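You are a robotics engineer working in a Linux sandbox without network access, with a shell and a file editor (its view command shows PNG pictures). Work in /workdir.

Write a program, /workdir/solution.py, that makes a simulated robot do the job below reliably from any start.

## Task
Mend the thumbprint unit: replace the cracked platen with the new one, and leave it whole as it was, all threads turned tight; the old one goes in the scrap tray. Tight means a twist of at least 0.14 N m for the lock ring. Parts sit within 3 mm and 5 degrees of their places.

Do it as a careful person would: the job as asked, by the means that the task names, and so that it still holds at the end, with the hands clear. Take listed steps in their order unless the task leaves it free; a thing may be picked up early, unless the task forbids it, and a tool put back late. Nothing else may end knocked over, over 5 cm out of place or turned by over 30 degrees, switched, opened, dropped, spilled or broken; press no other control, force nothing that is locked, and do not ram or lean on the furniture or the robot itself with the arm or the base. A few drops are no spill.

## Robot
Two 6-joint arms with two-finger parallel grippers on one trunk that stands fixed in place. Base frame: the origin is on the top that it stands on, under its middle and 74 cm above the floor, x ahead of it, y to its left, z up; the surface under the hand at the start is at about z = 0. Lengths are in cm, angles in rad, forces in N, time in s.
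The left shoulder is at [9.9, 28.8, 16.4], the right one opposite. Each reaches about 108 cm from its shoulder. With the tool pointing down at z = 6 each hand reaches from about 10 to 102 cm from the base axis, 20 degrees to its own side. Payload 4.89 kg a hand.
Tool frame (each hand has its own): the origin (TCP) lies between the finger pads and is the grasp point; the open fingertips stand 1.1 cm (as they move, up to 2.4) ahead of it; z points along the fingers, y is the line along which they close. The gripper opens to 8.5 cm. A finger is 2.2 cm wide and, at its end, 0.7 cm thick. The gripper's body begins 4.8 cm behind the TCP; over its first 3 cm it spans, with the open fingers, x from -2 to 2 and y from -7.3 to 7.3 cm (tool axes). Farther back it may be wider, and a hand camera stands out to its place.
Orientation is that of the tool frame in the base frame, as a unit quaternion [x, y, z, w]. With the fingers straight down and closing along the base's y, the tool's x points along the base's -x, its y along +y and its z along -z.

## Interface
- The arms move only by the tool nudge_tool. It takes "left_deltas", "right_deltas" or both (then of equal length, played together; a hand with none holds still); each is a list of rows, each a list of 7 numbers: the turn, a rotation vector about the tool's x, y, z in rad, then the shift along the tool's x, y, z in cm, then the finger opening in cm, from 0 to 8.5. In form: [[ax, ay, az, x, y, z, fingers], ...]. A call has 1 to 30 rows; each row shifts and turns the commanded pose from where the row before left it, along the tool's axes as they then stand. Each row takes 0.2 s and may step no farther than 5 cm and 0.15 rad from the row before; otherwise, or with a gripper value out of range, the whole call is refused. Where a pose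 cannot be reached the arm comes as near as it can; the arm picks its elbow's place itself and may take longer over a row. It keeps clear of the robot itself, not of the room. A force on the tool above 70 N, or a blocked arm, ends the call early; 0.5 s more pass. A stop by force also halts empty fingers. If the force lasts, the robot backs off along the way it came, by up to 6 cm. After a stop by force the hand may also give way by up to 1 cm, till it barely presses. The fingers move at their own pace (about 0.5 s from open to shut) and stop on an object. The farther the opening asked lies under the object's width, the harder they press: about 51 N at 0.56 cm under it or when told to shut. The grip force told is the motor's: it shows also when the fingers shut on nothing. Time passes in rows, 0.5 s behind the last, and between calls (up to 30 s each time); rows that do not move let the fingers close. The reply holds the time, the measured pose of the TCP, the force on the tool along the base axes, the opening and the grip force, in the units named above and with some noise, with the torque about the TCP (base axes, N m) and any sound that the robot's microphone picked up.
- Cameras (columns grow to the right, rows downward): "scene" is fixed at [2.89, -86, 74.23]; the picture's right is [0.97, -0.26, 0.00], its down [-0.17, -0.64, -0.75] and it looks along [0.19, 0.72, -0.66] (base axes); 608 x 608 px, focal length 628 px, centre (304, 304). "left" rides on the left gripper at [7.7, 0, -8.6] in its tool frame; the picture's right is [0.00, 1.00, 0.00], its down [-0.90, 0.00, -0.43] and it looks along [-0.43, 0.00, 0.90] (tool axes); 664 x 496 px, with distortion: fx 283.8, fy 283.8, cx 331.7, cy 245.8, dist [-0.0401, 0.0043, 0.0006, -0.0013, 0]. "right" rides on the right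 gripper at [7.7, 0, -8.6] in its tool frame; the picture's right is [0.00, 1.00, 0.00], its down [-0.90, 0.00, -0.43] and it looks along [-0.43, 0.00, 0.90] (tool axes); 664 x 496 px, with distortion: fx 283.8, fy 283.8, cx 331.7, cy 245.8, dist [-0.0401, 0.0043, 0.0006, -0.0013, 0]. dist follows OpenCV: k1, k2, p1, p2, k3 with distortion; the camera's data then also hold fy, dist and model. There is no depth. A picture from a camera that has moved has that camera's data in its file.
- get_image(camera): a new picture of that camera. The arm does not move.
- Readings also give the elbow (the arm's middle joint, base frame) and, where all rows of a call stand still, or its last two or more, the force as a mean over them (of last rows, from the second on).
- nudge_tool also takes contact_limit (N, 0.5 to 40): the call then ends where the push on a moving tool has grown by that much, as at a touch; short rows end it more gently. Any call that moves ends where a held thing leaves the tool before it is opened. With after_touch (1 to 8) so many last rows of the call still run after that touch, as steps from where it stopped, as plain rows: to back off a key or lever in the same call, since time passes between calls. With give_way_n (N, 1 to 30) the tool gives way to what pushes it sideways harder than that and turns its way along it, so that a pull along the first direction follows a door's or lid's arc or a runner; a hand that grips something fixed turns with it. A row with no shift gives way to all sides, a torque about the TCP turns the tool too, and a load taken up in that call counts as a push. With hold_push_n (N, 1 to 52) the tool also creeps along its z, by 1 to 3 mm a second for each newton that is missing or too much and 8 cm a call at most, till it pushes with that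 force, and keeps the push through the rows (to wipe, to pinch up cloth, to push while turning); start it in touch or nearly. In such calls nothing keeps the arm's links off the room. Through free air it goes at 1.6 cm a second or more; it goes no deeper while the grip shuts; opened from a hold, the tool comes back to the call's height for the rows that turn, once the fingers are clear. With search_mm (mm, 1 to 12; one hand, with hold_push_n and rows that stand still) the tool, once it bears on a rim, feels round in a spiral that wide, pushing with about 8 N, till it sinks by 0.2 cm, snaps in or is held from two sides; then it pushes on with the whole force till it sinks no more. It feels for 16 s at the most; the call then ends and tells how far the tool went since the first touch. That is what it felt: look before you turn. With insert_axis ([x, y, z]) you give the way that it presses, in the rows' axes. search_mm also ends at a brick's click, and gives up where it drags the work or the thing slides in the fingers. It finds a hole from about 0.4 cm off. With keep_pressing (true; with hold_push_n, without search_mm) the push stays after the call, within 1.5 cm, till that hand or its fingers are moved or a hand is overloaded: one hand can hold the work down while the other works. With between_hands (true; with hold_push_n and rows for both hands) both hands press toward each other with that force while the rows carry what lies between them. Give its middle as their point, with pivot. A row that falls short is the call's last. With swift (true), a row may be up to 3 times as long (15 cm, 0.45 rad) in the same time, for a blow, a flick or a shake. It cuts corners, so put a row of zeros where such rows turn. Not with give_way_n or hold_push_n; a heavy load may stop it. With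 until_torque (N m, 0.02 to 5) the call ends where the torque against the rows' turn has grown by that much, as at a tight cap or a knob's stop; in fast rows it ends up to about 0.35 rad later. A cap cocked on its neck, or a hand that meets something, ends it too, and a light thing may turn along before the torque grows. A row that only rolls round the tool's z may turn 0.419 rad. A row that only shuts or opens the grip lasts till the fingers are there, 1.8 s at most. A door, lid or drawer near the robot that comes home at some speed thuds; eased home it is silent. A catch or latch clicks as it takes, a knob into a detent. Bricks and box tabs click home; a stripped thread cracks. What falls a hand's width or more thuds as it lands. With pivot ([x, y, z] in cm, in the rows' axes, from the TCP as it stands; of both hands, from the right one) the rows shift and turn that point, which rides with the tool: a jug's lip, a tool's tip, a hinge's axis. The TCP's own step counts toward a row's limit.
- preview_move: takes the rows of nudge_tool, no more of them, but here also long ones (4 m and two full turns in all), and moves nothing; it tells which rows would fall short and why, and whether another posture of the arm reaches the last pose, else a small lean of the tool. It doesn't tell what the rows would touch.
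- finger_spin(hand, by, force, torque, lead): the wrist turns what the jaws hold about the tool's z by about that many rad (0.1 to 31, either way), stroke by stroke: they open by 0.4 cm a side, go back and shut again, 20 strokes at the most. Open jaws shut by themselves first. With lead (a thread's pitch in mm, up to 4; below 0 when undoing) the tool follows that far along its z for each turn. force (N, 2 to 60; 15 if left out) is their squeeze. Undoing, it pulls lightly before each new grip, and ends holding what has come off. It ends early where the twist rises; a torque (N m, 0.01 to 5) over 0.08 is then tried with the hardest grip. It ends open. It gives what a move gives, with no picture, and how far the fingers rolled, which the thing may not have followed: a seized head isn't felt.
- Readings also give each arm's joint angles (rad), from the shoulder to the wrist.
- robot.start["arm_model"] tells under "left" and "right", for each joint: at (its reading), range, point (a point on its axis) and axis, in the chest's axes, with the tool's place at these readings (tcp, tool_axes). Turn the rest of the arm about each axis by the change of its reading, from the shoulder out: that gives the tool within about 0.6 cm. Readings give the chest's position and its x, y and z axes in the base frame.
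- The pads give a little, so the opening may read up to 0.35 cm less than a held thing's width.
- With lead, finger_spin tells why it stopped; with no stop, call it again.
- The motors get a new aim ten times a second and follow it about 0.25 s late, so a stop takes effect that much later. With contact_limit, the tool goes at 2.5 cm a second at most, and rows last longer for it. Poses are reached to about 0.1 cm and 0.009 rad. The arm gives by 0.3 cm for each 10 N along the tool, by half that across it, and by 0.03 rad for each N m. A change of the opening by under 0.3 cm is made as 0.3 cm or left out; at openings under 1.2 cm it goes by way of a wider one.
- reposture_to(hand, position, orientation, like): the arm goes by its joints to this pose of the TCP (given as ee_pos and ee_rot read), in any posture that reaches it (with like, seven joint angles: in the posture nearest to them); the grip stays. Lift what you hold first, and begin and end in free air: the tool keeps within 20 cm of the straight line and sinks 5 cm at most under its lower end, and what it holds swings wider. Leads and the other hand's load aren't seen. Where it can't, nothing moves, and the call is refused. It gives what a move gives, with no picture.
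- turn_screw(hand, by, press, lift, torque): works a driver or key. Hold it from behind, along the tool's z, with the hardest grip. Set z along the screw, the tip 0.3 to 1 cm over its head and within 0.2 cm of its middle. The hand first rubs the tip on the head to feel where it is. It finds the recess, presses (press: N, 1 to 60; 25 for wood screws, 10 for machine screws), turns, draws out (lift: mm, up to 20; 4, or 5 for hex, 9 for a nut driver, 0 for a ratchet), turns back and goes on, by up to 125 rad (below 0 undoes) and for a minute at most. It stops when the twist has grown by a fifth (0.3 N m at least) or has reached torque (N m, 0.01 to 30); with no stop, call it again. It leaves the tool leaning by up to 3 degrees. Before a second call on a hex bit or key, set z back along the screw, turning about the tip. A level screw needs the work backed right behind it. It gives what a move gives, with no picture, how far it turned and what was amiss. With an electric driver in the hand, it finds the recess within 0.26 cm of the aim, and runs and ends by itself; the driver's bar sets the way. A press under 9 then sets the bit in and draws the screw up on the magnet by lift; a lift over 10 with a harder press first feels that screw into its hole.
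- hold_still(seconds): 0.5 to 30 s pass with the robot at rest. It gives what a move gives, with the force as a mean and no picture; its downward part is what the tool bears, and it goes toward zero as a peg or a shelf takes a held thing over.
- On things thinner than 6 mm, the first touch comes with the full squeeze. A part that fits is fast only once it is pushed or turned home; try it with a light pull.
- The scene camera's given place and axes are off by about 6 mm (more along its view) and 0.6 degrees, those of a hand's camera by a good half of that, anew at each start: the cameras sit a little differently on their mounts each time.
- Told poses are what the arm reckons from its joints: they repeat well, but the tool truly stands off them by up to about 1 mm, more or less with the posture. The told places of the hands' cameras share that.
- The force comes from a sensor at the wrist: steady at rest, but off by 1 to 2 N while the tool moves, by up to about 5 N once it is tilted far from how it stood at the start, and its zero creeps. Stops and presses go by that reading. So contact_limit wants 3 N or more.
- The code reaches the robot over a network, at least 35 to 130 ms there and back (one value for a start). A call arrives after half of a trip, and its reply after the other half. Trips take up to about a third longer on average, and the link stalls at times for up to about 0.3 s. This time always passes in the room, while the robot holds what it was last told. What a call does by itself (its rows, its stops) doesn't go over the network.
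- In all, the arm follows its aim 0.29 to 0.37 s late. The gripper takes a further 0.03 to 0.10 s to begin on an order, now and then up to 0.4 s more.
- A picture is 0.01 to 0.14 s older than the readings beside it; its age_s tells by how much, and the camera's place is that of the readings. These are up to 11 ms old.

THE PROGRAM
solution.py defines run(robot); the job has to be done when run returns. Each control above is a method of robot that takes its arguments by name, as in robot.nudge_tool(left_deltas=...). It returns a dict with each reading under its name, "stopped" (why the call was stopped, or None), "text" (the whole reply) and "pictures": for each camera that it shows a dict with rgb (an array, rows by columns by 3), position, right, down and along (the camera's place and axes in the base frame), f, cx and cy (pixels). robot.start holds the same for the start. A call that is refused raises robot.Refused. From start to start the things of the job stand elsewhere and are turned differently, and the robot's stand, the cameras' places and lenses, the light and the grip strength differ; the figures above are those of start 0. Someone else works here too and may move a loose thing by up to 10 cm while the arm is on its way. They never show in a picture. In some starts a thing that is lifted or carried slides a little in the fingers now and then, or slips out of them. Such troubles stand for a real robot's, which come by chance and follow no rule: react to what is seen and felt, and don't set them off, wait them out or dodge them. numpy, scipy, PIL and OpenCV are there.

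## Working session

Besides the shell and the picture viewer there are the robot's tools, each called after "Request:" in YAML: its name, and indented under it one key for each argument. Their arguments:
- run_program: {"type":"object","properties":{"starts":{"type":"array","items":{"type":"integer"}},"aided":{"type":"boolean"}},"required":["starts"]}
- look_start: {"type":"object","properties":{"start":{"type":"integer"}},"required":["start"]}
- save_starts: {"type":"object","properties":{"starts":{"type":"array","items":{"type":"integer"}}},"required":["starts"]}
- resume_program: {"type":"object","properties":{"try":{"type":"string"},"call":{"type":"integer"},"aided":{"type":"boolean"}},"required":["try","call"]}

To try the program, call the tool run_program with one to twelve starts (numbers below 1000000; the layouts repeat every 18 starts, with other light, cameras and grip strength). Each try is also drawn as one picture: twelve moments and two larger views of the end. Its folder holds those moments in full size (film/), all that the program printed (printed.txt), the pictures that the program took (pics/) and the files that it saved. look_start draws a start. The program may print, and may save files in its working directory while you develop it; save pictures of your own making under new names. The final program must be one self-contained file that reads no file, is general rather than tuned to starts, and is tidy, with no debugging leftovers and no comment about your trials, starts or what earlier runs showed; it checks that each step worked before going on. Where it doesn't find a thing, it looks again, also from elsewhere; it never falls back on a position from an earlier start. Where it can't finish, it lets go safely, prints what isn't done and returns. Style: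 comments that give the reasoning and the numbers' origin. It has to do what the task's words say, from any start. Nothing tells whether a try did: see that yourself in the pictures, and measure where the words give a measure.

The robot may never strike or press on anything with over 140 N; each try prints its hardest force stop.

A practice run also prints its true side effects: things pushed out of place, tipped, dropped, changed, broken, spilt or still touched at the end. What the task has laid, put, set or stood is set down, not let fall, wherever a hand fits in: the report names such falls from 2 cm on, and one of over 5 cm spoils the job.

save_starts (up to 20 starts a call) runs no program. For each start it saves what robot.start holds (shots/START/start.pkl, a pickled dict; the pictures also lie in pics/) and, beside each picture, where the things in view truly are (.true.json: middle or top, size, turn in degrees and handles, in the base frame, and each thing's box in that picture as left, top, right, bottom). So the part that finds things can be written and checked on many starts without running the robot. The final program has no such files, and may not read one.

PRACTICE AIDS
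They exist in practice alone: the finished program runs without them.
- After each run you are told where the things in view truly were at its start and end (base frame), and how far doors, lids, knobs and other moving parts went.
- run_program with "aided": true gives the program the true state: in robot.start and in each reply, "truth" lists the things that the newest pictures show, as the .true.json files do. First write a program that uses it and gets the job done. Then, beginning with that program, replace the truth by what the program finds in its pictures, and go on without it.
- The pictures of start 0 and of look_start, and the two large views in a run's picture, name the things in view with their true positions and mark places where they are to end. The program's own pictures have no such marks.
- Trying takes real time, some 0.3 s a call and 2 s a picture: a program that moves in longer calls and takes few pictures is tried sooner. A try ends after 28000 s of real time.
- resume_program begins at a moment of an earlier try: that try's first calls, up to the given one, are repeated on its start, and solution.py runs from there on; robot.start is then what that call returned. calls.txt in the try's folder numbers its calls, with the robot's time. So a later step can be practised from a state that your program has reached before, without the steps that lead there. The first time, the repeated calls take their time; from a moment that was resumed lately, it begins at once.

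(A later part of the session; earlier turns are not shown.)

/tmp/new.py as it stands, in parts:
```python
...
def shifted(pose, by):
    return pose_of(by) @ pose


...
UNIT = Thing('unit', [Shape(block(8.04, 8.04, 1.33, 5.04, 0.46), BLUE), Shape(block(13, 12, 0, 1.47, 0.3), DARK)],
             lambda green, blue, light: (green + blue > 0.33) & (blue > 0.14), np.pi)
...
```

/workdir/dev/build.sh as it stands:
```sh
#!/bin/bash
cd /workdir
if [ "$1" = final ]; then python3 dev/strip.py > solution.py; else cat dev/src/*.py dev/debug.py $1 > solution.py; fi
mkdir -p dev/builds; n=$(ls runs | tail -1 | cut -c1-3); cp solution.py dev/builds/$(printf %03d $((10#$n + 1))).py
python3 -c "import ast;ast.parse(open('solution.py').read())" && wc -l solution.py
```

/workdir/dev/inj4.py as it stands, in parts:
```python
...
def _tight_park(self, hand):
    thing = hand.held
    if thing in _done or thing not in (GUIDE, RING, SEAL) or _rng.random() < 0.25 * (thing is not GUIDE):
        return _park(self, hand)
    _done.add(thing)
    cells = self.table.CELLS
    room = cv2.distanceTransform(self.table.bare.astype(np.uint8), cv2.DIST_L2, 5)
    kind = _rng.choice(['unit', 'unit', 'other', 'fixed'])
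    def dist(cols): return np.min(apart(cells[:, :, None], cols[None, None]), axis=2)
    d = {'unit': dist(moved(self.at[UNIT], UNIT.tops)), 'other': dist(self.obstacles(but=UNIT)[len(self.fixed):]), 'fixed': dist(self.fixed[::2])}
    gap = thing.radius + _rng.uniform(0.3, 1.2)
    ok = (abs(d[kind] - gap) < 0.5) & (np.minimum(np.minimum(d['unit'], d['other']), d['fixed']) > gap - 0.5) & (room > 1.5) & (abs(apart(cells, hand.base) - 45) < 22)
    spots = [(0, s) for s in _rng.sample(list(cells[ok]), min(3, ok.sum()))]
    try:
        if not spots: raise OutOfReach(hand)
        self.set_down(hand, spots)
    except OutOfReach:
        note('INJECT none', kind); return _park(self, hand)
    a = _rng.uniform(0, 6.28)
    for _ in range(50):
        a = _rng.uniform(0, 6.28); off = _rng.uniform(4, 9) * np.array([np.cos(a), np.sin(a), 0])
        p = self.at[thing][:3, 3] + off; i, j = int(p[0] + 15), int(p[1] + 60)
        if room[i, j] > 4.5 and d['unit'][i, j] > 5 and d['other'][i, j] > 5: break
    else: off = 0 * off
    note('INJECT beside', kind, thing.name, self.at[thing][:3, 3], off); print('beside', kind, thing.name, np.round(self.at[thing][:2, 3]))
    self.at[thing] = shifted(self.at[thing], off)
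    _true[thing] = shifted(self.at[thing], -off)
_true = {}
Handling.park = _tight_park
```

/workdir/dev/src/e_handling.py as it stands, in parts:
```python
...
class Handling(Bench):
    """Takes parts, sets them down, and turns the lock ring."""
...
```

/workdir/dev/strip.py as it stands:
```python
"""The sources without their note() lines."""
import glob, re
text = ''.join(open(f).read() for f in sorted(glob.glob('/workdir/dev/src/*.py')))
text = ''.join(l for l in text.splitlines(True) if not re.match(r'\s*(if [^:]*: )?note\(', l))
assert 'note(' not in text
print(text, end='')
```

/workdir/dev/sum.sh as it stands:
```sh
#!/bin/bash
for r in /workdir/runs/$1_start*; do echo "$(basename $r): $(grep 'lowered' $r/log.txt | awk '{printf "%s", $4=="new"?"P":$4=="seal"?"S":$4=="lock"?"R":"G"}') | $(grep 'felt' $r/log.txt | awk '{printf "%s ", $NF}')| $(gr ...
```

```bash
cd /workdir; python3 - <<'E'
s=open('dev/inj4.py').read()
s=s.replace("""    self.at[thing] = shifted(self.at[thing], off)
    _true[thing] = shifted(self.at[thing], -off)
_true = {}
""","""    _off[thing] = off
_off = {}
_fetch = Handling.fetch
def _moved_fetch(self, thing):
    if thing in _off and thing in self.at and thing not in self.unsure:
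        self.at[thing] = shifted(self.at[thing], _off.pop(thing))
    return _fetch(self, thing)
Handling.fetch = _moved_fetch
""")
s=s.replace("    if thing in _done or","    if abs(self.at[UNIT][0, 3] - 31.8) + abs(self.at[UNIT][1, 3] + 10.6) < 0.6 or thing in _done or")
open('dev/inj4.py','w').write(s)
E
dev/build.sh dev/inj4.py
```

```text
1717 solution.py
```

Request:
run_program:
  starts: [304,310,311,312,313,314,315,316,317,318]
  aided: true

```text
start 304: the program ran to its end; ended at 835 s after 697 calls; force stops 0; side effects: none; picture: runs/056_start304/film.png
truly, at the start (base frame, cm): thumbprint unit middle [31.8, -10.6, 3.2], turned -6.0 degrees; platen middle [12.9, -10.9, 1.6], turned 151.0 degrees; lock ring middle [31.8, -10.6, 7.0], turned -6.0 degrees; finger guide middle [31.8, -10.6, 6.9], turned -6.0 degrees; cracked platen middle [31.8, -10.6, 7.1], turned -6.0 degrees; scrap tray top [27.0, 19.0, 0.4], turned -90.0 degrees; leaflet middle [56.3, -41.5, 13.3], turned -92.0 degrees
truly, at the end (base frame, cm): thumbprint unit middle [31.7, -10.6, 3.2], turned -6.0 degrees; platen middle [31.7, -10.7, 7.1], turned 151.0 degrees; platen seal middle [31.6, -10.7, 7.7], turned -96.0 degrees; lock ring middle [31.7, -10.6, 7.0], turned 67.0 degrees; finger guide middle [31.7, -10.6, 6.9], turned -6.0 degrees; cracked platen middle [26.7, 19.2, 1.8], turned -113.0 degrees; scrap tray top [27.0, 19.0, 0.4], turned -90.0 degrees; leaflet middle [56.3, -41.5, 13.3], turned -92.0 degrees; scrap tray middle [27.0, 19.0, 1.4], turned -90.0 degrees
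The unit is mended.
time 834.9 calls 697 pics 65

start 310: the program ran to its end; ended at 1156 s after 885 calls; force stops 0; side effects: none; picture: runs/056_start310/film.png
truly, at the start (base frame, cm): thumbprint unit middle [24.0, 1.8, 3.2], turned -72.0 degrees; platen middle [11.7, -16.5, 1.6], turned -145.0 degrees; lock ring middle [24.0, 1.8, 7.0], turned -72.0 degrees; finger guide middle [24.0, 1.8, 6.9], turned -72.0 degrees; cracked platen middle [24.0, 1.8, 7.1], turned -72.0 degrees; scrap tray top [27.0, 24.0, 0.4], turned -90.0 degrees; leaflet middle [53.1, -32.1, 13.3], turned -94.0 degrees; scrap tray middle [27.0, 24.0, 1.4], turned -90.0 degrees
truly, at the end (base frame, cm): thumbprint unit middle [23.9, 1.7, 3.2], turned -73.0 degrees; platen middle [23.9, 1.7, 7.1], turned -144.0 degrees; platen seal middle [23.8, 1.7, 7.7], turned 18.0 degrees; lock ring middle [23.9, 1.7, 7.0], turned -113.0 degrees; finger guide middle [23.9, 1.7, 6.9], turned -73.0 degrees; cracked platen middle [26.5, 22.4, 1.8], turned 77.0 degrees; scrap tray top [27.0, 24.0, 0.4], turned -90.0 degrees; leaflet middle [53.1, -32.1, 13.3], turned -94.0 degrees; scrap tray middle [27.0, 24.0, 1.4], turned -90.0 degrees
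beside fixed finger guide [ 38. -43.]
beside unit lock ring [27. 13.]
beside unit seal [34. -2.]
Trouble: the seal is not where it was
Trouble: the finger guide is not where it was
The unit is mended.
time 1155.7 calls 885 pics 94

start 311: the program ran to its end; ended at 1088 s after 858 calls; force stops 0; side effects: none; picture: runs/056_start311/film.png
truly, at the start (base frame, cm): thumbprint unit middle [21.6, 2.3, 3.2], turned -150.0 degrees; platen middle [21.1, -15.6, 1.6], turned 133.0 degrees; finger guide middle [21.6, 2.3, 6.9], turned -150.0 degrees; cracked platen middle [21.6, 2.3, 7.1], turned -150.0 degrees; scrap tray top [32.0, 24.0, 0.4], turned -90.0 degrees; leaflet middle [56.0, -33.8, 13.3], turned -102.0 degrees; scrap tray middle [32.0, 24.0, 1.4], turned -90.0 degrees
truly, at the end (base frame, cm): thumbprint unit middle [21.6, 2.2, 3.2], turned -150.0 degrees; platen seal middle [21.6, 2.2, 7.7], turned 32.0 degrees; finger guide middle [21.6, 2.2, 6.9], turned -150.0 degrees; cracked platen middle [31.7, 24.0, 1.8], turned 80.0 degrees; scrap tray top [32.0, 24.0, 0.4], turned -90.0 degrees; leaflet middle [56.8, -33.8, 13.3], turned -100.0 degrees; scrap tray middle [32.0, 24.0, 1.4], turned -90.0 degrees
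beside other finger guide [ 16. -12.]
beside fixed lock ring [ 42. -48.]
beside unit seal [33.  0.]
Trouble: the seal is not where it was
Trouble: the lock ring is not where it was
Trouble: the finger guide is not where it was
The unit is mended.
time 1088.2 calls 858 pics 96

start 312: the program ran to its end; ended at 1085 s after 884 calls; force stops 0; side effects: none; picture: runs/056_start312/film.png
truly, at the start (base frame, cm): thumbprint unit middle [28.9, -5.0, 3.2], turned -95.0 degrees; platen middle [13.8, -11.8, 1.6], turned 175.0 degrees; finger guide middle [28.9, -5.0, 6.9], turned -95.0 degrees; cracked platen middle [28.9, -5.0, 7.1], turned -95.0 degrees; scrap tray top [22.0, 14.0, 0.4], turned -90.0 degrees; leaflet middle [44.9, -45.7, 13.3], turned -101.0 degrees; scrap tray middle [22.0, 14.0, 1.4], turned -90.0 degrees
truly, at the end (base frame, cm): thumbprint unit middle [28.8, -5.1, 3.2], turned -95.0 degrees; platen middle [28.8, -5.1, 7.1], turned 175.0 degrees; platen seal middle [28.8, -5.1, 7.7], turned 39.0 degrees; lock ring middle [28.8, -5.1, 7.0], turned -151.0 degrees; finger guide middle [28.8, -5.1, 6.9], turned -95.0 degrees; cracked platen middle [22.0, 14.0, 1.8], turned 55.0 degrees; scrap tray top [22.0, 14.0, 0.4], turned -90.0 degrees; leaflet middle [44.9, -45.7, 13.3], turned -101.0 degrees
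beside unit finger guide [ 23. -16.]
beside unit lock ring [37.  3.]
beside unit seal [38. -6.]
Trouble: the seal is not where it was
Trouble: the lock ring is not where it was
Trouble: the finger guide is not where it was
The unit is mended.
time 1085.0 calls 884 pics 95

start 313: the program ran to its end; ended at 931 s after 755 calls; force stops 0; side effects: none; picture: runs/056_start313/film.png
truly, at the start (base frame, cm): thumbprint unit middle [9.9, -14.6, 3.2], turned -48.0 degrees; platen middle [28.2, -4.9, 1.6], turned -170.0 degrees; finger guide middle [9.9, -14.6, 6.9], turned -48.0 degrees; cracked platen middle [9.9, -14.6, 7.1], turned -48.0 degrees; scrap tray top [22.0, 14.0, 0.4], turned -90.0 degrees; leaflet middle [39.2, -36.5, 13.3], turned -106.0 degrees
truly, at the end (base frame, cm): thumbprint unit middle [9.7, -14.8, 3.2], turned -49.0 degrees; platen middle [9.7, -14.8, 7.1], turned 169.0 degrees; platen seal middle [9.7, -14.8, 7.7], turned -159.0 degrees; finger guide middle [9.7, -14.8, 6.9], turned -48.0 degrees; cracked platen middle [21.3, 14.1, 1.8], turned -127.0 degrees; scrap tray top [22.0, 14.0, 0.4], turned -90.0 degrees; leaflet middle [39.2, -36.5, 13.3], turned -106.0 degrees
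beside unit finger guide [ 21. -19.]
Trouble: the finger guide is not where it was
The unit is mended.
time 930.7 calls 755 pics 75

start 314: the program ran to its end; ended at 1201 s after 943 calls; force stops 0; side effects: none; picture: runs/056_start314/film.png
truly, at the start (base frame, cm): thumbprint unit middle [17.4, -5.8, 3.2], turned -73.0 degrees; platen middle [32.5, -3.1, 1.6], turned -110.0 degrees; lock ring middle [17.4, -5.8, 7.0], turned -73.0 degrees; finger guide middle [17.4, -5.8, 6.9], turned -73.0 degrees; cracked platen middle [17.4, -5.8, 7.1], turned -73.0 degrees; leaflet middle [41.8, -35.8, 13.3], turned -85.0 degrees; scrap tray middle [27.0, 19.0, 1.4], turned -90.0 degrees
truly, at the end (base frame, cm): thumbprint unit middle [17.3, -6.0, 3.2], turned -73.0 degrees; platen middle [17.3, -6.0, 7.1], turned -114.0 degrees; platen seal middle [17.3, -6.0, 7.7], turned 177.0 degrees; lock ring middle [17.3, -6.0, 7.0], turned -18.0 degrees; finger guide middle [17.3, -6.0, 6.9], turned -73.0 degrees; cracked platen middle [26.6, 18.8, 1.8], turned -113.0 degrees; scrap tray top [27.0, 19.0, 0.4], turned -90.0 degrees; leaflet middle [41.8, -35.8, 13.3], turned -85.0 degrees; scrap tray middle [27.0, 19.0, 1.4], turned -90.0 degrees
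beside unit finger guide [20.  7.]
beside other lock ring [28. -3.]
beside unit seal [ 13. -16.]
Trouble: the new platen is not where it was
Trouble: the seal is not where it was
Trouble: the lock ring is not where it was
Trouble: the finger guide is not where it was
The unit is mended.
time 1200.7 calls 943 pics 106

start 315: the simulator could not run this start; take another

start 316: the program ran to its end; ended at 1125 s after 895 calls; force stops 0; side effects: none; picture: runs/056_start316/film.png
truly, at the start (base frame, cm): thumbprint unit middle [15.3, 15.0, 3.2], turned 110.0 degrees; platen middle [4.5, 8.9, 1.6], turned -3.0 degrees; finger guide middle [15.3, 15.0, 6.9], turned 110.0 degrees; cracked platen middle [15.3, 15.0, 7.1], turned 110.0 degrees; scrap tray top [22.6, -11.3, 0.4], turned 135.0 degrees; scrap tray middle [22.6, -11.3, 1.4], turned 135.0 degrees
truly, at the end (base frame, cm): thumbprint unit middle [15.2, 15.1, 3.2], turned 110.0 degrees; platen middle [15.2, 15.1, 7.1], turned 16.0 degrees; lock ring middle [15.2, 15.1, 7.0], turned 60.0 degrees; finger guide middle [15.2, 15.1, 6.9], turned 110.0 degrees; cracked platen middle [22.7, -11.1, 1.8], turned -51.0 degrees; scrap tray top [22.6, -11.3, 0.4], turned 135.0 degrees
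beside other finger guide [34. -8.]
beside fixed lock ring [-10.  15.]
beside fixed seal [35. 30.]
Trouble: the seal is not where it was
Trouble: the lock ring is not where it was
Trouble: the finger guide is not where it was
The unit is mended.
time 1124.9 calls 895 pics 100

start 317: the program ran to its end; ended at 1211 s after 921 calls; force stops 0; side effects: none; picture: runs/056_start317/film.png
truly, at the start (base frame, cm): thumbprint unit middle [31.6, -13.3, 3.2], turned -69.0 degrees; platen middle [23.5, -36.3, 1.6], turned 110.0 degrees; lock ring middle [31.6, -13.3, 7.0], turned -69.0 degrees; finger guide middle [31.6, -13.3, 6.9], turned -69.0 degrees; cracked platen middle [31.6, -13.3, 7.1], turned -69.0 degrees; scrap tray top [27.0, 19.0, 0.4], turned -90.0 degrees; leaflet middle [53.7, -41.5, 13.3], turned -90.0 degrees; scrap tray middle [27.0, 19.0, 1.4], turned -90.0 degrees
truly, at the end (base frame, cm): thumbprint unit middle [31.5, -13.3, 3.2], turned -69.0 degrees; platen middle [31.5, -13.4, 7.1], turned 112.0 degrees; platen seal middle [31.5, -13.3, 7.7], turned -74.0 degrees; lock ring middle [31.5, -13.3, 7.0], turned 164.0 degrees; finger guide middle [31.5, -13.3, 6.9], turned -69.0 degrees; cracked platen middle [26.9, 18.5, 1.8], turned 68.0 degrees; scrap tray top [27.0, 19.0, 0.4], turned -90.0 degrees; leaflet middle [54.0, -41.6, 13.3], turned -91.0 degrees; scrap tray middle [27.0, 19.0, 1.4], turned -90.0 degrees
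beside other finger guide [36. 12.]
beside unit lock ring [ 42. -17.]
beside fixed seal [ 43. -29.]
Trouble: the seal is not where it was
Trouble: the lock ring is not where it was
Trouble: the finger guide is not where it was
The unit is mended.
time 1210.5 calls 921 pics 99

start 318: the program ran to its end; ended at 1093 s after 852 calls; force stops 0; side effects: none; picture: runs/056_start318/film.png
truly, at the start (base frame, cm): thumbprint unit middle [13.4, 6.8, 3.2], turned -106.0 degrees; platen middle [28.7, 1.8, 1.6], turned 12.0 degrees; finger guide middle [13.4, 6.8, 6.9], turned -106.0 degrees; cracked platen middle [13.4, 6.8, 7.1], turned -106.0 degrees; scrap tray top [22.0, 29.0, 0.4], turned -90.0 degrees; scrap tray middle [22.0, 29.0, 1.4], turned -90.0 degrees; leaflet middle [42.7, -32.8, 13.3], turned -77.0 degrees
truly, at the end (base frame, cm): thumbprint unit middle [13.4, 6.7, 3.2], turned -106.0 degrees; platen middle [13.4, 6.7, 7.1], turned 20.0 degrees; platen seal middle [13.3, 6.8, 7.7], turned 49.0 degrees; lock ring middle [13.4, 6.7, 7.0], turned -82.0 degrees; finger guide middle [13.4, 6.7, 6.9], turned 164.0 degrees; cracked platen middle [22.1, 29.1, 1.8], turned 47.0 degrees; scrap tray top [22.0, 29.0, 0.4], turned -90.0 degrees; leaflet middle [42.7, -32.8, 13.3], turned -77.0 degrees; scrap tray middle [22.0, 29.0, 1.4], turned -90.0 degrees
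beside other finger guide [29.  8.]
beside unit lock ring [21. -2.]
beside other seal [25. -5.]
Trouble: the seal is not where it was
Trouble: the lock ring is not where it was
Trouble: the finger guide is not where it was
The unit is mended.
time 1092.6 calls 852 pics 96
```

```bash
cd /workdir; cat > /tmp/yaw.py <<'E'
import glob,re
for f in sorted(glob.glob('/workdir/runs/05[1-6]*/log.txt')):
    t=open(f).read()
    g=re.findall(r'guid\S+/y(-?\d+)',t); u=re.findall(r'unit\S+/y(-?\d+)',t)
    d=((int(g[-1])-int(u[-1]))+180)%360-180
    if abs(d)>3: print(f.split('/')[3],d,[l.split('TROUBLE')[1].strip() for l in t.splitlines() if 'TROUBLE' in l and 'guide' in l])
print(len(glob.glob('/workdir/runs/05[1-6]*/log.txt')))
E
python3 /tmp/yaw.py; grep -n "STEP put in the finger" -A45 runs/056_start318/log.txt | cut -c1-150 | grep -v " v0"; grep -n "STEP take off" -A14 runs/056_start318/log.txt | cut -c1-120
```

```text
055_start304 4 ['the finger guide slipped out of the fingers', 'the finger guide is not where it was']
056_start318 -90 ['the finger guide is not where it was']
57
269: 875.7 c687 STEP put in the finger guide
270- 875.7 c688 chose 19 [35.11  6.29  3.34] 0.11 0.25
272- 880.0 c692 see finger guide [33.63  8.15] -1.9 0.46 [0.02, 0.09]
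273- 880.0 c692 TROUBLE the finger guide is not where it was
274- 883.5 c694 chose 21 [13.46  6.68 22.  ] 1.15 0.0
276- 887.7 c698 find unit [13.48  6.73] 73.55 0.97
277- 887.7 c699 chose 27 [35.55  6.33 20.  ] -1.51 0.0
279- 894.5 c704 chose 27 [35.55  6.33 20.  ] -0.01 0.0
281- 898.9 c709 chose 27 [35.55  6.33 20.  ] 1.59 0.0
283- 903.6 c714 chose 27 [35.55  6.33 20.  ] 3.09 0.0
285- 908.0 c719 chose 27 [28.29 11.94 13.  ] -1.4 0.0
287- 917.8 c725 chose 27 [24.97  7.62 13.  ] 0.1 0.0
289- 922.3 c730 chose 27 [29.45  4.03 13.  ] 1.7 0.0
291- 927.0 c735 chose 27 [32.95  8.22 13.  ] 3.2 0.0
293- 931.4 c739 measured finger guide [28.92  7.96  2.9 ] [28.98  8.    0.02] 0.27 1.77
294- 931.4 c740 chose 25 [28.98  7.98  3.42] 3.26 0.0
296- 960.1 c744 see finger guide [29.01  8.01] 6.48 1.79 [1.0]
297- 969.9 c750 closed finger guide 5.48 [0.2 0.5 0. ]
299- 969.9 c751 held finger guide [-0.07 -0.01  0.  ] 0.01
300- 971.4 c752 pull 0.02 [-0.2  -0.1  -0.3   0.03 -0.04 -0.01]
301- 976.1 c754 chose 3 [13.51  6.71  8.42] 2.86 0.0
303- 978.9 c757 held finger guide [ 0.01  0.01 -0.  ] 0.01
304- 978.9 c757 see unit [13.46  6.7 ] 73.5 1.87 [1.0]
305- 978.9 c757 line [-0.05  0.01 -1.06]
307- 984.3 c762 held finger guide [-0.01  0.    0.  ] 0.01
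308- 984.3 c762 see unit [13.43  6.7 ] 73.56 1.89 [1.0]
309- 984.3 c762 line [-0.07  0.01  0.02]
310-1043.9 c813 pressed [0.07 0.03 0.32] [-0.5  -1.2   5.9  -0.09  0.07  0.  ]
311-1043.9 c813 lowered finger guide [0. 0. 0.] [13.5   6.74  5.17]
313-1047.8 c817 see unit [13.44  6.71] 73.56 1.95 [1.0]
314-1065.3 c832 pressed [-0.02  0.02  0.5 ] [-0.3  -0.8   5.5  -0.03  0.    0.02]
27:  61.7 c57 STEP take off the finger guide
28-  61.7 c58 chose 18 [13.51  6.78  8.4 ] -0.28 0.0
29-  64.8 c61   v013 r [13.53  6.88 12.93] -0.28 unit13.4,6.8,0.0/y-106 plat28.7,1.8,0.0 ring13.4,6.8,5.6 guid13.4,6.8,5
30-  64.8 c61 see unit [13.52  6.82] 73.85 1.87 [0.96]
31-  74.5 c67 closed finger guide 5.48 [-2.  -3.4  0.9]
32-  74.5 c68   v014 r [13.52  6.78  8.39] -0.28 unit13.4,6.8,0.0/y-106 plat28.7,1.8,0.0 ring13.4,6.8,5.6 guid13.4,6.8,5
33-  74.5 c68 held finger guide [ 0.02 -0.   -0.  ] 0.11
34-  76.4 c69 pull 0.02 [-1.4  -1.8  -8.    0.06  0.02 -0.01]
35-  76.4 c70    SOUND heard pop [-0.4, -1.3, -0.5] [-0.4, 0.4, -0.2]
36-  79.5 c71 pull 0.02 [-0.6   0.2  -1.2  -0.03 -0.08 -0.03]
37-  82.3 c73 chose 132 [29.01  7.97  3.39] -1.46 0.0
38-  87.3 c77   v015 r [28.94  7.91  7.89] -1.46 unit13.4,6.8,0.0/y-106 plat28.7,1.8,0.0 ring13.4,6.8,5.6 guid28.9,8.0,4
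39-  87.3 c77 held finger guide [-0.02  0.   -0.  ] 0.11
40-  93.3 c78 set finger guide [29.  8.  0.] -0.01
41-  96.5 c80 INJECT beside other finger guide [29.  8.  0.] [ 6.55 -1.66  0.  ]
```

```bash
cd /workdir; tail -14 runs/056_start318/log.txt | cut -c1-190; echo; tail -14 runs/056_start317/log.txt | cut -c1-190; dev/sum.sh 056
```

```text
 984.3 c762 held finger guide [-0.01  0.    0.  ] 0.01
 984.3 c762 see unit [13.43  6.7 ] 73.56 1.89 [1.0]
 984.3 c762 line [-0.07  0.01  0.02]
1043.9 c813 pressed [0.07 0.03 0.32] [-0.5  -1.2   5.9  -0.09  0.07  0.  ]
1043.9 c813 lowered finger guide [0. 0. 0.] [13.5   6.74  5.17]
1047.8 c817   v094 r [13.5   6.72 12.99] 2.86 unit13.4,6.7,0.0/y-106 plat13.4,6.7,5.5 seal13.3,6.7,7.3 ring13.4,6.7,5.6 guid13.4,6.7,5.1/y164 old22.1,29.1,0.2/t90 tray22.0,29.0,0.0
1047.8 c817 see unit [13.44  6.71] 73.56 1.95 [1.0]
1065.3 c832 pressed [-0.02  0.02  0.5 ] [-0.3  -0.8   5.5  -0.03  0.    0.02]
1065.3 c832 felt finger guide 0.1
1068.7 c836    SOUND heard snap [-3.7, -2.2, 19.4] [0.1, -0.1, 0.6]
1079.9 c844 pressed [-0.01 -0.04  0.56] [-2.2  -5.9  52.4  -0.75  0.17  0.01]
1079.9 c844 home finger guide -0.04
1085.9 c849   v095 r [13.44  6.62 12.99] 2.86 unit13.4,6.7,0.0/y-106 plat13.4,6.7,5.5 seal13.3,6.8,7.3 ring13.4,6.7,5.6 guid13.4,6.7,5.0/y164 old22.1,29.1,0.2/t90 tray22.0,29.0,0.0
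1085.9 c849 see finger guide [13.46  6.7 ] 73.92 1.7 [0.97]

1106.2 c835 see unit [ 31.47 -13.27] 110.94 1.73 [1.0]
1106.2 c835 line [-0.02  0.07 -0.02]
1165.7 c885 pressed [0.01 0.03 0.31] [-0.1  -0.6   6.1   0.05 -0.07 -0.01]
1165.7 c885 lowered finger guide [0. 0. 0.] [ 31.49 -13.25   5.16]
1169.8 c889   v097 r [ 31.43 -13.35  12.97] 1.94 unit31.5,-13.3,0.0/y-69 plat31.5,-13.4,5.5 seal31.5,-13.3,7.3 ring31.5,-13.3,5.6 guid31.4,-13.4,5.1/y-69 old26.9,18.5,-0.2/t90 tray27.0,19.0,
1169.8 c889 see unit [ 31.48 -13.27] 110.94 1.72 [1.0]
1187.9 c904 pressed [0.03 0.02 0.52] [-1.1  -0.3   5.6  -0.02 -0.04  0.01]
1187.9 c904 felt finger guide 0.12
1193.8 c910    SOUND heard snap [-1.2, 0.3, 29.1] [-0.3, -0.2, 0.0]
1201.5 c915 pressed [0.   0.02 0.57] [-1.6  -0.5  50.4  -0.15  0.44 -0.01]
1201.5 c915 home finger guide -0.03
1201.5 c916    STOP stopped in row 6 (right hand): the held thing left the tool; the commanded pose is now the measured one
1206.3 c919   v098 r [ 31.24 -13.39  12.99] 1.94 unit31.5,-13.3,0.0/y-69 plat31.5,-13.4,5.5 seal31.5,-13.3,7.3 ring31.5,-13.3,5.6 guid31.5,-13.3,5.0/y-69 old26.9,18.5,-0.2/t90 tray27.0,19.0,
1206.3 c919 see finger guide [ 31.5  -13.27] 111.17 1.69 [0.95]
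056_start304: PSRG | 0.04 -0.01 -0.05 0.12 | -0.05 | 0.23 | pulls 8 | pop snap 
056_start310: PSRRRRG | 0.01 -0.02 -0.07 0.1 | -0.1 | 0.23 | pulls 7 | pop snap 
056_start311: PSRRRG | 0.04 -0.03 -0.04 0.11 | -0.06 | 0.24 | pulls 7 | pop snap 
056_start312: PSRRRRRG | -0.01 -0.03 -0.07 0.08 | -0.09 | 0.23 | pulls 8 | pop snap 
056_start313: PSRG | 0.01 -0.02 -0.05 0.08 | -0.07 | 0.23 | pulls 8 | pop snap 
056_start314: PSRRRG | 0.05 -0.01 -0.06 0.14 | -0.14 | 0.23 | pulls 12 | pop snap pop snap 
056_start316: PSRG | 0.03 -0.0 -0.04 0.12 | -0.05 | 0.24 | pulls 9 | pop snap 
056_start317: PSRRRG | 0.05 -0.0 -0.01 0.12 | -0.03 | 0.24 | pulls 9 | pop snap 
056_start318: PSRG | 0.06 0.01 -0.05 0.1 | -0.04 | 0.24 | pulls 8 | pop snap 
```

View /workdir/runs/056_start318/film.png

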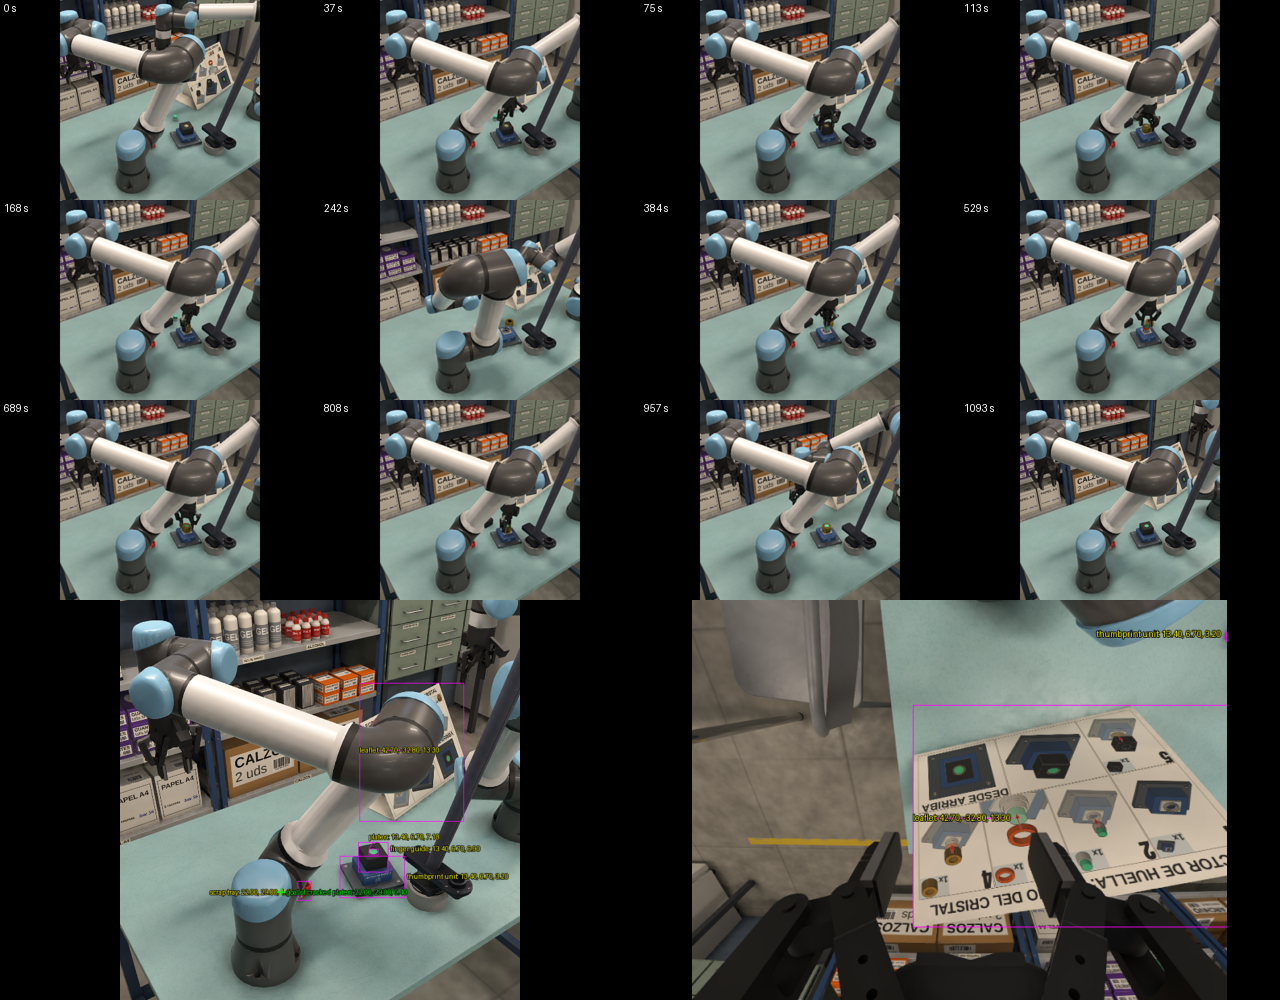

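```bash
cd /workdir; cp -r dev/src dev/old/src_057; dev/build.sh final; cp solution.py dev/final_057.py; grep -n "note(\|truth\|open(\|pickle" solution.py; awk 'length>120' solution.py; python3 -m pyflakes solution.py 2>&1 | head; grep -n -i "trial\|start [0-9]\|earlier run" solution.py; diff dev/final_052.py solution.py | grep '^[<>]' | wc -l
```

```text
1604 solution.py
python3.13: No module named pyflakes
82
```

Request:
run_program:
  starts: [237,238,239,240,241,242,243,244,245,246,247,248]

```text
start 237: the program ran to its end; ended at 882 s after 775 calls; force stops 0; side effects: none; picture: runs/057_start237/film.png
truly, at the start (base frame, cm): thumbprint unit middle [25.0, -8.9, 3.2], turned -135.0 degrees; platen middle [26.5, -26.2, 1.6], turned -70.0 degrees; finger guide middle [25.0, -8.9, 6.9], turned -135.0 degrees; cracked platen middle [25.0, -8.9, 7.1], turned -135.0 degrees; scrap tray top [27.0, 19.0, 0.4], turned -90.0 degrees; leaflet middle [50.3, -31.5, 13.3], turned -78.0 degrees; scrap tray middle [27.0, 19.0, 1.4], turned -90.0 degrees
truly, at the end (base frame, cm): thumbprint unit middle [24.9, -9.0, 3.2], turned -135.0 degrees; platen middle [25.0, -9.0, 7.1], turned -70.0 degrees; platen seal middle [24.9, -8.9, 7.7], turned 138.0 degrees; lock ring middle [24.9, -9.0, 7.0], turned -36.0 degrees; finger guide middle [24.9, -9.0, 6.9], turned -135.0 degrees; cracked platen middle [27.1, 18.9, 1.8], turned -113.0 degrees; scrap tray top [27.0, 19.0, 0.4], turned -90.0 degrees; leaflet middle [50.3, -31.5, 13.3], turned -78.0 degrees; scrap tray middle [27.0, 19.0, 1.4], turned -90.0 degrees
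Trouble: the seal slipped out of the fingers
The unit is mended.

start 238: the program ran to its end; ended at 892 s after 706 calls; force stops 0; side effects: none; picture: runs/057_start238/film.png
truly, at the start (base frame, cm): thumbprint unit middle [24.0, 1.8, 3.2], turned -72.0 degrees; platen middle [11.7, -16.5, 1.6], turned -145.0 degrees; lock ring middle [24.0, 1.8, 7.0], turned -72.0 degrees; finger guide middle [24.0, 1.8, 6.9], turned -72.0 degrees; cracked platen middle [24.0, 1.8, 7.1], turned -72.0 degrees; scrap tray top [27.0, 24.0, 0.4], turned -90.0 degrees; leaflet middle [53.1, -32.1, 13.3], turned -94.0 degrees
truly, at the end (base frame, cm): thumbprint unit middle [24.0, 1.7, 3.2], turned -72.0 degrees; platen middle [24.0, 1.7, 7.1], turned -148.0 degrees; platen seal middle [24.0, 1.7, 7.7], turned 175.0 degrees; lock ring middle [24.0, 1.7, 7.0], turned -23.0 degrees; finger guide middle [24.0, 1.7, 6.9], turned -73.0 degrees; cracked platen middle [27.0, 23.9, 1.8], turned -103.0 degrees; scrap tray top [27.0, 24.0, 0.4], turned -90.0 degrees; leaflet middle [53.1, -32.1, 13.3], turned -94.0 degrees; scrap tray middle [27.0, 24.0, 1.4], turned -90.0 degrees
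The unit is mended.

start 239: the program ran to its end; ended at 854 s after 714 calls; force stops 0; side effects: none; picture: runs/057_start239/film.png
truly, at the start (base frame, cm): thumbprint unit middle [21.6, 2.3, 3.2], turned -150.0 degrees; platen middle [21.1, -15.6, 1.6], turned 133.0 degrees; finger guide middle [21.6, 2.3, 6.9], turned -150.0 degrees; cracked platen middle [21.6, 2.3, 7.1], turned -150.0 degrees; scrap tray top [32.0, 24.0, 0.4], turned -90.0 degrees; leaflet middle [56.0, -33.8, 13.3], turned -102.0 degrees; scrap tray middle [32.0, 24.0, 1.4], turned -90.0 degrees
truly, at the end (base frame, cm): thumbprint unit middle [21.6, 2.3, 3.2], turned -149.0 degrees; platen middle [21.6, 2.3, 7.1], turned 151.0 degrees; lock ring middle [21.6, 2.3, 7.0], turned -118.0 degrees; finger guide middle [21.6, 2.3, 6.9], turned -149.0 degrees; cracked platen middle [32.0, 23.8, 1.8], turned -100.0 degrees; scrap tray top [32.0, 24.0, 0.4], turned -90.0 degrees; leaflet middle [56.0, -33.8, 13.3], turned -102.0 degrees; scrap tray middle [32.0, 24.0, 1.4], turned -90.0 degrees
The unit is mended.

start 240: the program ran to its end; ended at 927 s after 793 calls; force stops 0; side effects: none; picture: runs/057_start240/film.png
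truly, at the start (base frame, cm): thumbprint unit middle [28.9, -5.0, 3.2], turned -95.0 degrees; platen middle [13.8, -11.8, 1.6], turned 175.0 degrees; finger guide middle [28.9, -5.0, 6.9], turned -95.0 degrees; cracked platen middle [28.9, -5.0, 7.1], turned -95.0 degrees; scrap tray top [22.0, 14.0, 0.4], turned -90.0 degrees; leaflet middle [44.9, -45.7, 13.3], turned -101.0 degrees; scrap tray middle [22.0, 14.0, 1.4], turned -90.0 degrees
truly, at the end (base frame, cm): thumbprint unit middle [28.8, -5.1, 3.2], turned -95.0 degrees; platen middle [28.8, -5.1, 7.1], turned 174.0 degrees; lock ring middle [28.8, -5.1, 7.0], turned -6.0 degrees; finger guide middle [28.8, -5.1, 6.9], turned -95.0 degrees; cracked platen middle [22.3, 14.3, 1.8], turned -125.0 degrees; scrap tray top [22.1, 14.0, 0.4], turned -90.0 degrees; leaflet middle [44.9, -45.7, 13.3], turned -101.0 degrees
Trouble: the lock ring is not where it was
The unit is mended.

start 241: the program ran to its end; ended at 828 s after 696 calls; force stops 0; side effects: none; picture: runs/057_start241/film.png
truly, at the start (base frame, cm): thumbprint unit middle [9.9, -14.6, 3.2], turned -48.0 degrees; platen middle [28.2, -4.9, 1.6], turned -170.0 degrees; finger guide middle [9.9, -14.6, 6.9], turned -48.0 degrees; cracked platen middle [9.9, -14.6, 7.1], turned -48.0 degrees; scrap tray top [22.0, 14.0, 0.4], turned -90.0 degrees; leaflet middle [39.2, -36.5, 13.3], turned -106.0 degrees; scrap tray middle [22.0, 14.0, 1.4], turned -90.0 degrees
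truly, at the end (base frame, cm): thumbprint unit middle [9.8, -14.7, 3.2], turned -48.0 degrees; platen middle [9.8, -14.8, 7.1], turned 171.0 degrees; platen seal middle [9.8, -14.8, 7.7], turned -162.0 degrees; lock ring middle [9.8, -14.7, 7.0], turned 50.0 degrees; finger guide middle [9.8, -14.7, 6.9], turned -48.0 degrees; cracked platen middle [21.5, 14.1, 1.8], turned -127.0 degrees; scrap tray top [22.0, 14.0, 0.4], turned -90.0 degrees; leaflet middle [39.2, -36.5, 13.3], turned -106.0 degrees
The unit is mended.

start 242: the program ran to its end; ended at 1009 s after 760 calls; force stops 0; side effects: none; picture: runs/057_start242/film.png
truly, at the start (base frame, cm): thumbprint unit middle [17.4, -5.8, 3.2], turned -73.0 degrees; platen middle [32.5, -3.1, 1.6], turned -110.0 degrees; lock ring middle [17.4, -5.8, 7.0], turned -73.0 degrees; finger guide middle [17.4, -5.8, 6.9], turned -73.0 degrees; cracked platen middle [17.4, -5.8, 7.1], turned -73.0 degrees; leaflet middle [41.8, -35.8, 13.3], turned -85.0 degrees; scrap tray middle [27.0, 19.0, 1.4], turned -90.0 degrees
truly, at the end (base frame, cm): thumbprint unit middle [17.3, -6.0, 3.2], turned -73.0 degrees; platen middle [17.3, -6.0, 7.1], turned -114.0 degrees; platen seal middle [17.3, -6.0, 7.7], turned 174.0 degrees; lock ring middle [17.3, -6.0, 7.0], turned 25.0 degrees; finger guide middle [17.3, -6.0, 6.9], turned -74.0 degrees; cracked platen middle [26.9, 19.2, 1.8], turned -113.0 degrees; scrap tray top [27.0, 19.0, 0.4], turned -90.0 degrees; leaflet middle [41.8, -35.8, 13.3], turned -85.0 degrees; scrap tray middle [27.0, 19.0, 1.4], turned -90.0 degrees
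Trouble: the new platen is not where it was
The unit is mended.

start 243: the program ran to its end; ended at 878 s after 725 calls; force stops 0; side effects: none; picture: runs/057_start243/film.png
truly, at the start (base frame, cm): thumbprint unit middle [20.0, 2.5, 3.2], turned -152.0 degrees; platen middle [20.4, -27.5, 1.6], turned 141.0 degrees; finger guide middle [20.0, 2.5, 6.9], turned -152.0 degrees; cracked platen middle [20.0, 2.5, 7.1], turned -152.0 degrees; scrap tray top [22.0, 24.0, 0.4], turned -90.0 degrees; leaflet middle [50.2, -36.8, 13.3], turned -92.0 degrees
truly, at the end (base frame, cm): thumbprint unit middle [20.0, 2.4, 3.2], turned -152.0 degrees; platen middle [20.0, 2.4, 7.1], turned 144.0 degrees; platen seal middle [20.0, 2.4, 7.7], turned 96.0 degrees; lock ring middle [20.0, 2.4, 7.0], turned -107.0 degrees; finger guide middle [20.0, 2.4, 6.9], turned -152.0 degrees; cracked platen middle [22.8, 24.1, 1.8], turned -147.0 degrees; scrap tray top [22.1, 24.0, 0.4], turned -90.0 degrees; leaflet middle [50.2, -36.8, 13.3], turned -92.0 degrees; scrap tray middle [22.1, 24.0, 1.4], turned -90.0 degrees
The unit is mended.

start 244: the program ran to its end; ended at 884 s after 704 calls; force stops 0; side effects: none; picture: runs/057_start244/film.png
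truly, at the start (base frame, cm): thumbprint unit middle [15.3, 15.0, 3.2], turned 110.0 degrees; platen middle [4.5, 8.9, 1.6], turned -3.0 degrees; finger guide middle [15.3, 15.0, 6.9], turned 110.0 degrees; scrap tray middle [22.6, -11.3, 1.4], turned 135.0 degrees
truly, at the end (base frame, cm): thumbprint unit middle [15.1, 15.2, 3.2], turned 110.0 degrees; platen middle [15.1, 15.1, 7.1], turned 2.0 degrees; lock ring middle [15.1, 15.2, 7.0], turned 165.0 degrees; finger guide middle [15.1, 15.2, 6.9], turned 110.0 degrees; cracked platen middle [22.8, -11.1, 1.8], turned -50.0 degrees; scrap tray top [22.6, -11.3, 0.4], turned 135.0 degrees
The unit is mended.

start 245: the program ran to its end; ended at 893 s after 716 calls; force stops 0; side effects: none; picture: runs/057_start245/film.png
truly, at the start (base frame, cm): thumbprint unit middle [31.6, -13.3, 3.2], turned -69.0 degrees; platen middle [23.5, -36.3, 1.6], turned 110.0 degrees; lock ring middle [31.6, -13.3, 7.0], turned -69.0 degrees; finger guide middle [31.6, -13.3, 6.9], turned -69.0 degrees; cracked platen middle [31.6, -13.3, 7.1], turned -69.0 degrees; scrap tray top [27.0, 19.0, 0.4], turned -90.0 degrees; leaflet middle [53.7, -41.5, 13.3], turned -90.0 degrees; scrap tray middle [27.0, 19.0, 1.4], turned -90.0 degrees
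truly, at the end (base frame, cm): thumbprint unit middle [31.5, -13.4, 3.2], turned -69.0 degrees; platen middle [31.5, -13.4, 7.1], turned 108.0 degrees; platen seal middle [31.4, -13.4, 7.7], turned -161.0 degrees; lock ring middle [31.5, -13.4, 7.0], turned 7.0 degrees; finger guide middle [31.5, -13.4, 6.9], turned -70.0 degrees; cracked platen middle [27.1, 18.8, 1.8], turned -112.0 degrees; scrap tray top [27.0, 19.0, 0.4], turned -90.0 degrees; leaflet middle [53.7, -41.5, 13.3], turned -90.0 degrees; scrap tray middle [27.0, 19.0, 1.4], turned -90.0 degrees
The unit is mended.

start 246: the program ran to its end; ended at 925 s after 754 calls; force stops 0; side effects: none; picture: runs/057_start246/film.png
truly, at the start (base frame, cm): thumbprint unit middle [13.4, 6.8, 3.2], turned -106.0 degrees; platen middle [28.7, 1.8, 1.6], turned 12.0 degrees; finger guide middle [13.4, 6.8, 6.9], turned -106.0 degrees; cracked platen middle [13.4, 6.8, 7.1], turned -106.0 degrees; scrap tray top [22.0, 29.0, 0.4], turned -90.0 degrees; scrap tray middle [22.0, 29.0, 1.4], turned -90.0 degrees
truly, at the end (base frame, cm): thumbprint unit middle [13.4, 6.7, 3.2], turned -106.0 degrees; platen middle [13.4, 6.6, 7.1], turned 17.0 degrees; platen seal middle [13.3, 6.6, 7.7], turned 141.0 degrees; finger guide middle [13.4, 6.7, 6.9], turned -106.0 degrees; cracked platen middle [21.8, 29.2, 1.8], turned 47.0 degrees; scrap tray top [22.0, 29.0, 0.4], turned -90.0 degrees; leaflet middle [42.7, -32.8, 13.3], turned -77.0 degrees; scrap tray middle [22.0, 29.0, 1.4], turned -90.0 degrees
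Trouble: the seal is not where it was
The unit is mended.

start 247: the program ran to its end; ended at 862 s after 703 calls; force stops 0; side effects: none; picture: runs/057_start247/film.png
truly, at the start (base frame, cm): thumbprint unit middle [20.7, 3.1, 3.2], turned -68.0 degrees; platen middle [31.8, -26.2, 1.6], turned -120.0 degrees; lock ring middle [20.7, 3.1, 7.0], turned -68.0 degrees; finger guide middle [20.7, 3.1, 6.9], turned -68.0 degrees; cracked platen middle [20.7, 3.1, 7.1], turned -68.0 degrees; scrap tray top [32.0, 24.0, 0.4], turned -90.0 degrees; leaflet middle [49.8, -34.0, 13.3], turned -83.0 degrees; scrap tray middle [32.0, 24.0, 1.4], turned -90.0 degrees
truly, at the end (base frame, cm): thumbprint unit middle [20.7, 3.0, 3.2], turned -68.0 degrees; platen middle [20.6, 3.0, 7.1], turned -121.0 degrees; platen seal middle [20.7, 3.0, 7.7], turned -180.0 degrees; lock ring middle [20.7, 3.0, 7.0], turned -16.0 degrees; finger guide middle [20.7, 3.0, 6.9], turned -68.0 degrees; cracked platen middle [32.1, 23.9, 1.8], turned -101.0 degrees; scrap tray top [32.0, 24.0, 0.4], turned -90.0 degrees; leaflet middle [49.8, -34.0, 13.3], turned -83.0 degrees; scrap tray middle [32.0, 24.0, 1.4], turned -90.0 degrees
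The unit is mended.

start 248: the program ran to its end; ended at 894 s after 723 calls; force stops 0; side effects: none; picture: runs/057_start248/film.png
truly, at the start (base frame, cm): thumbprint unit middle [14.7, -8.9, 3.2], turned -95.0 degrees; platen middle [27.7, -9.3, 1.6], turned 50.0 degrees; lock ring middle [14.7, -8.9, 7.0], turned -95.0 degrees; finger guide middle [14.7, -8.9, 6.9], turned -95.0 degrees; cracked platen middle [14.7, -8.9, 7.1], turned -95.0 degrees; scrap tray top [22.0, 14.0, 0.4], turned -90.0 degrees; leaflet middle [45.9, -43.6, 13.3], turned -104.0 degrees; scrap tray middle [22.0, 14.0, 1.4], turned -90.0 degrees
truly, at the end (base frame, cm): thumbprint unit middle [14.7, -9.1, 3.2], turned -95.0 degrees; platen middle [14.7, -9.1, 7.1], turned 58.0 degrees; platen seal middle [14.7, -9.1, 7.7], turned 149.0 degrees; lock ring middle [14.7, -9.1, 7.0], turned -9.0 degrees; finger guide middle [14.7, -9.1, 6.9], turned -95.0 degrees; cracked platen middle [21.5, 14.2, 1.8], turned -127.0 degrees; scrap tray top [22.0, 14.0, 0.4], turned -90.0 degrees; leaflet middle [45.9, -43.6, 13.3], turned -104.0 degrees
The unit is mended.
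```

```bash
cd /workdir; tail -5 runs/057_start239/calls.txt | cut -c1-300; cat > /tmp/m.py <<'E'
import glob,cv2,numpy as np
rows=[]
for s in (239,240,244,246):
    ps=sorted(glob.glob(f'/workdir/runs/057_start{s}/pics/*.png'))
    pick=ps[-20:]
    t=[]
    for p in pick:
        im=cv2.imread(p)[130:330,232:432].copy(); im=cv2.resize(im,(150,150)); cv2.putText(im,f'{s} '+p.split('/')[-1][:4],(2,12),0,0.4,(0,255,255),1); t.append(im)
    rows+= [np.hstack(t[:10]),np.hstack(t[10:])]
cv2.imwrite('/tmp/o.png',np.vstack(rows))
E
python3 /tmp/m.py
```

```text
710 848.1 s nudge_tool
711 849.1 s nudge_tool
712 849.2 s get_image
713 849.4 s preview_move
714 854.1 s nudge_tool
```

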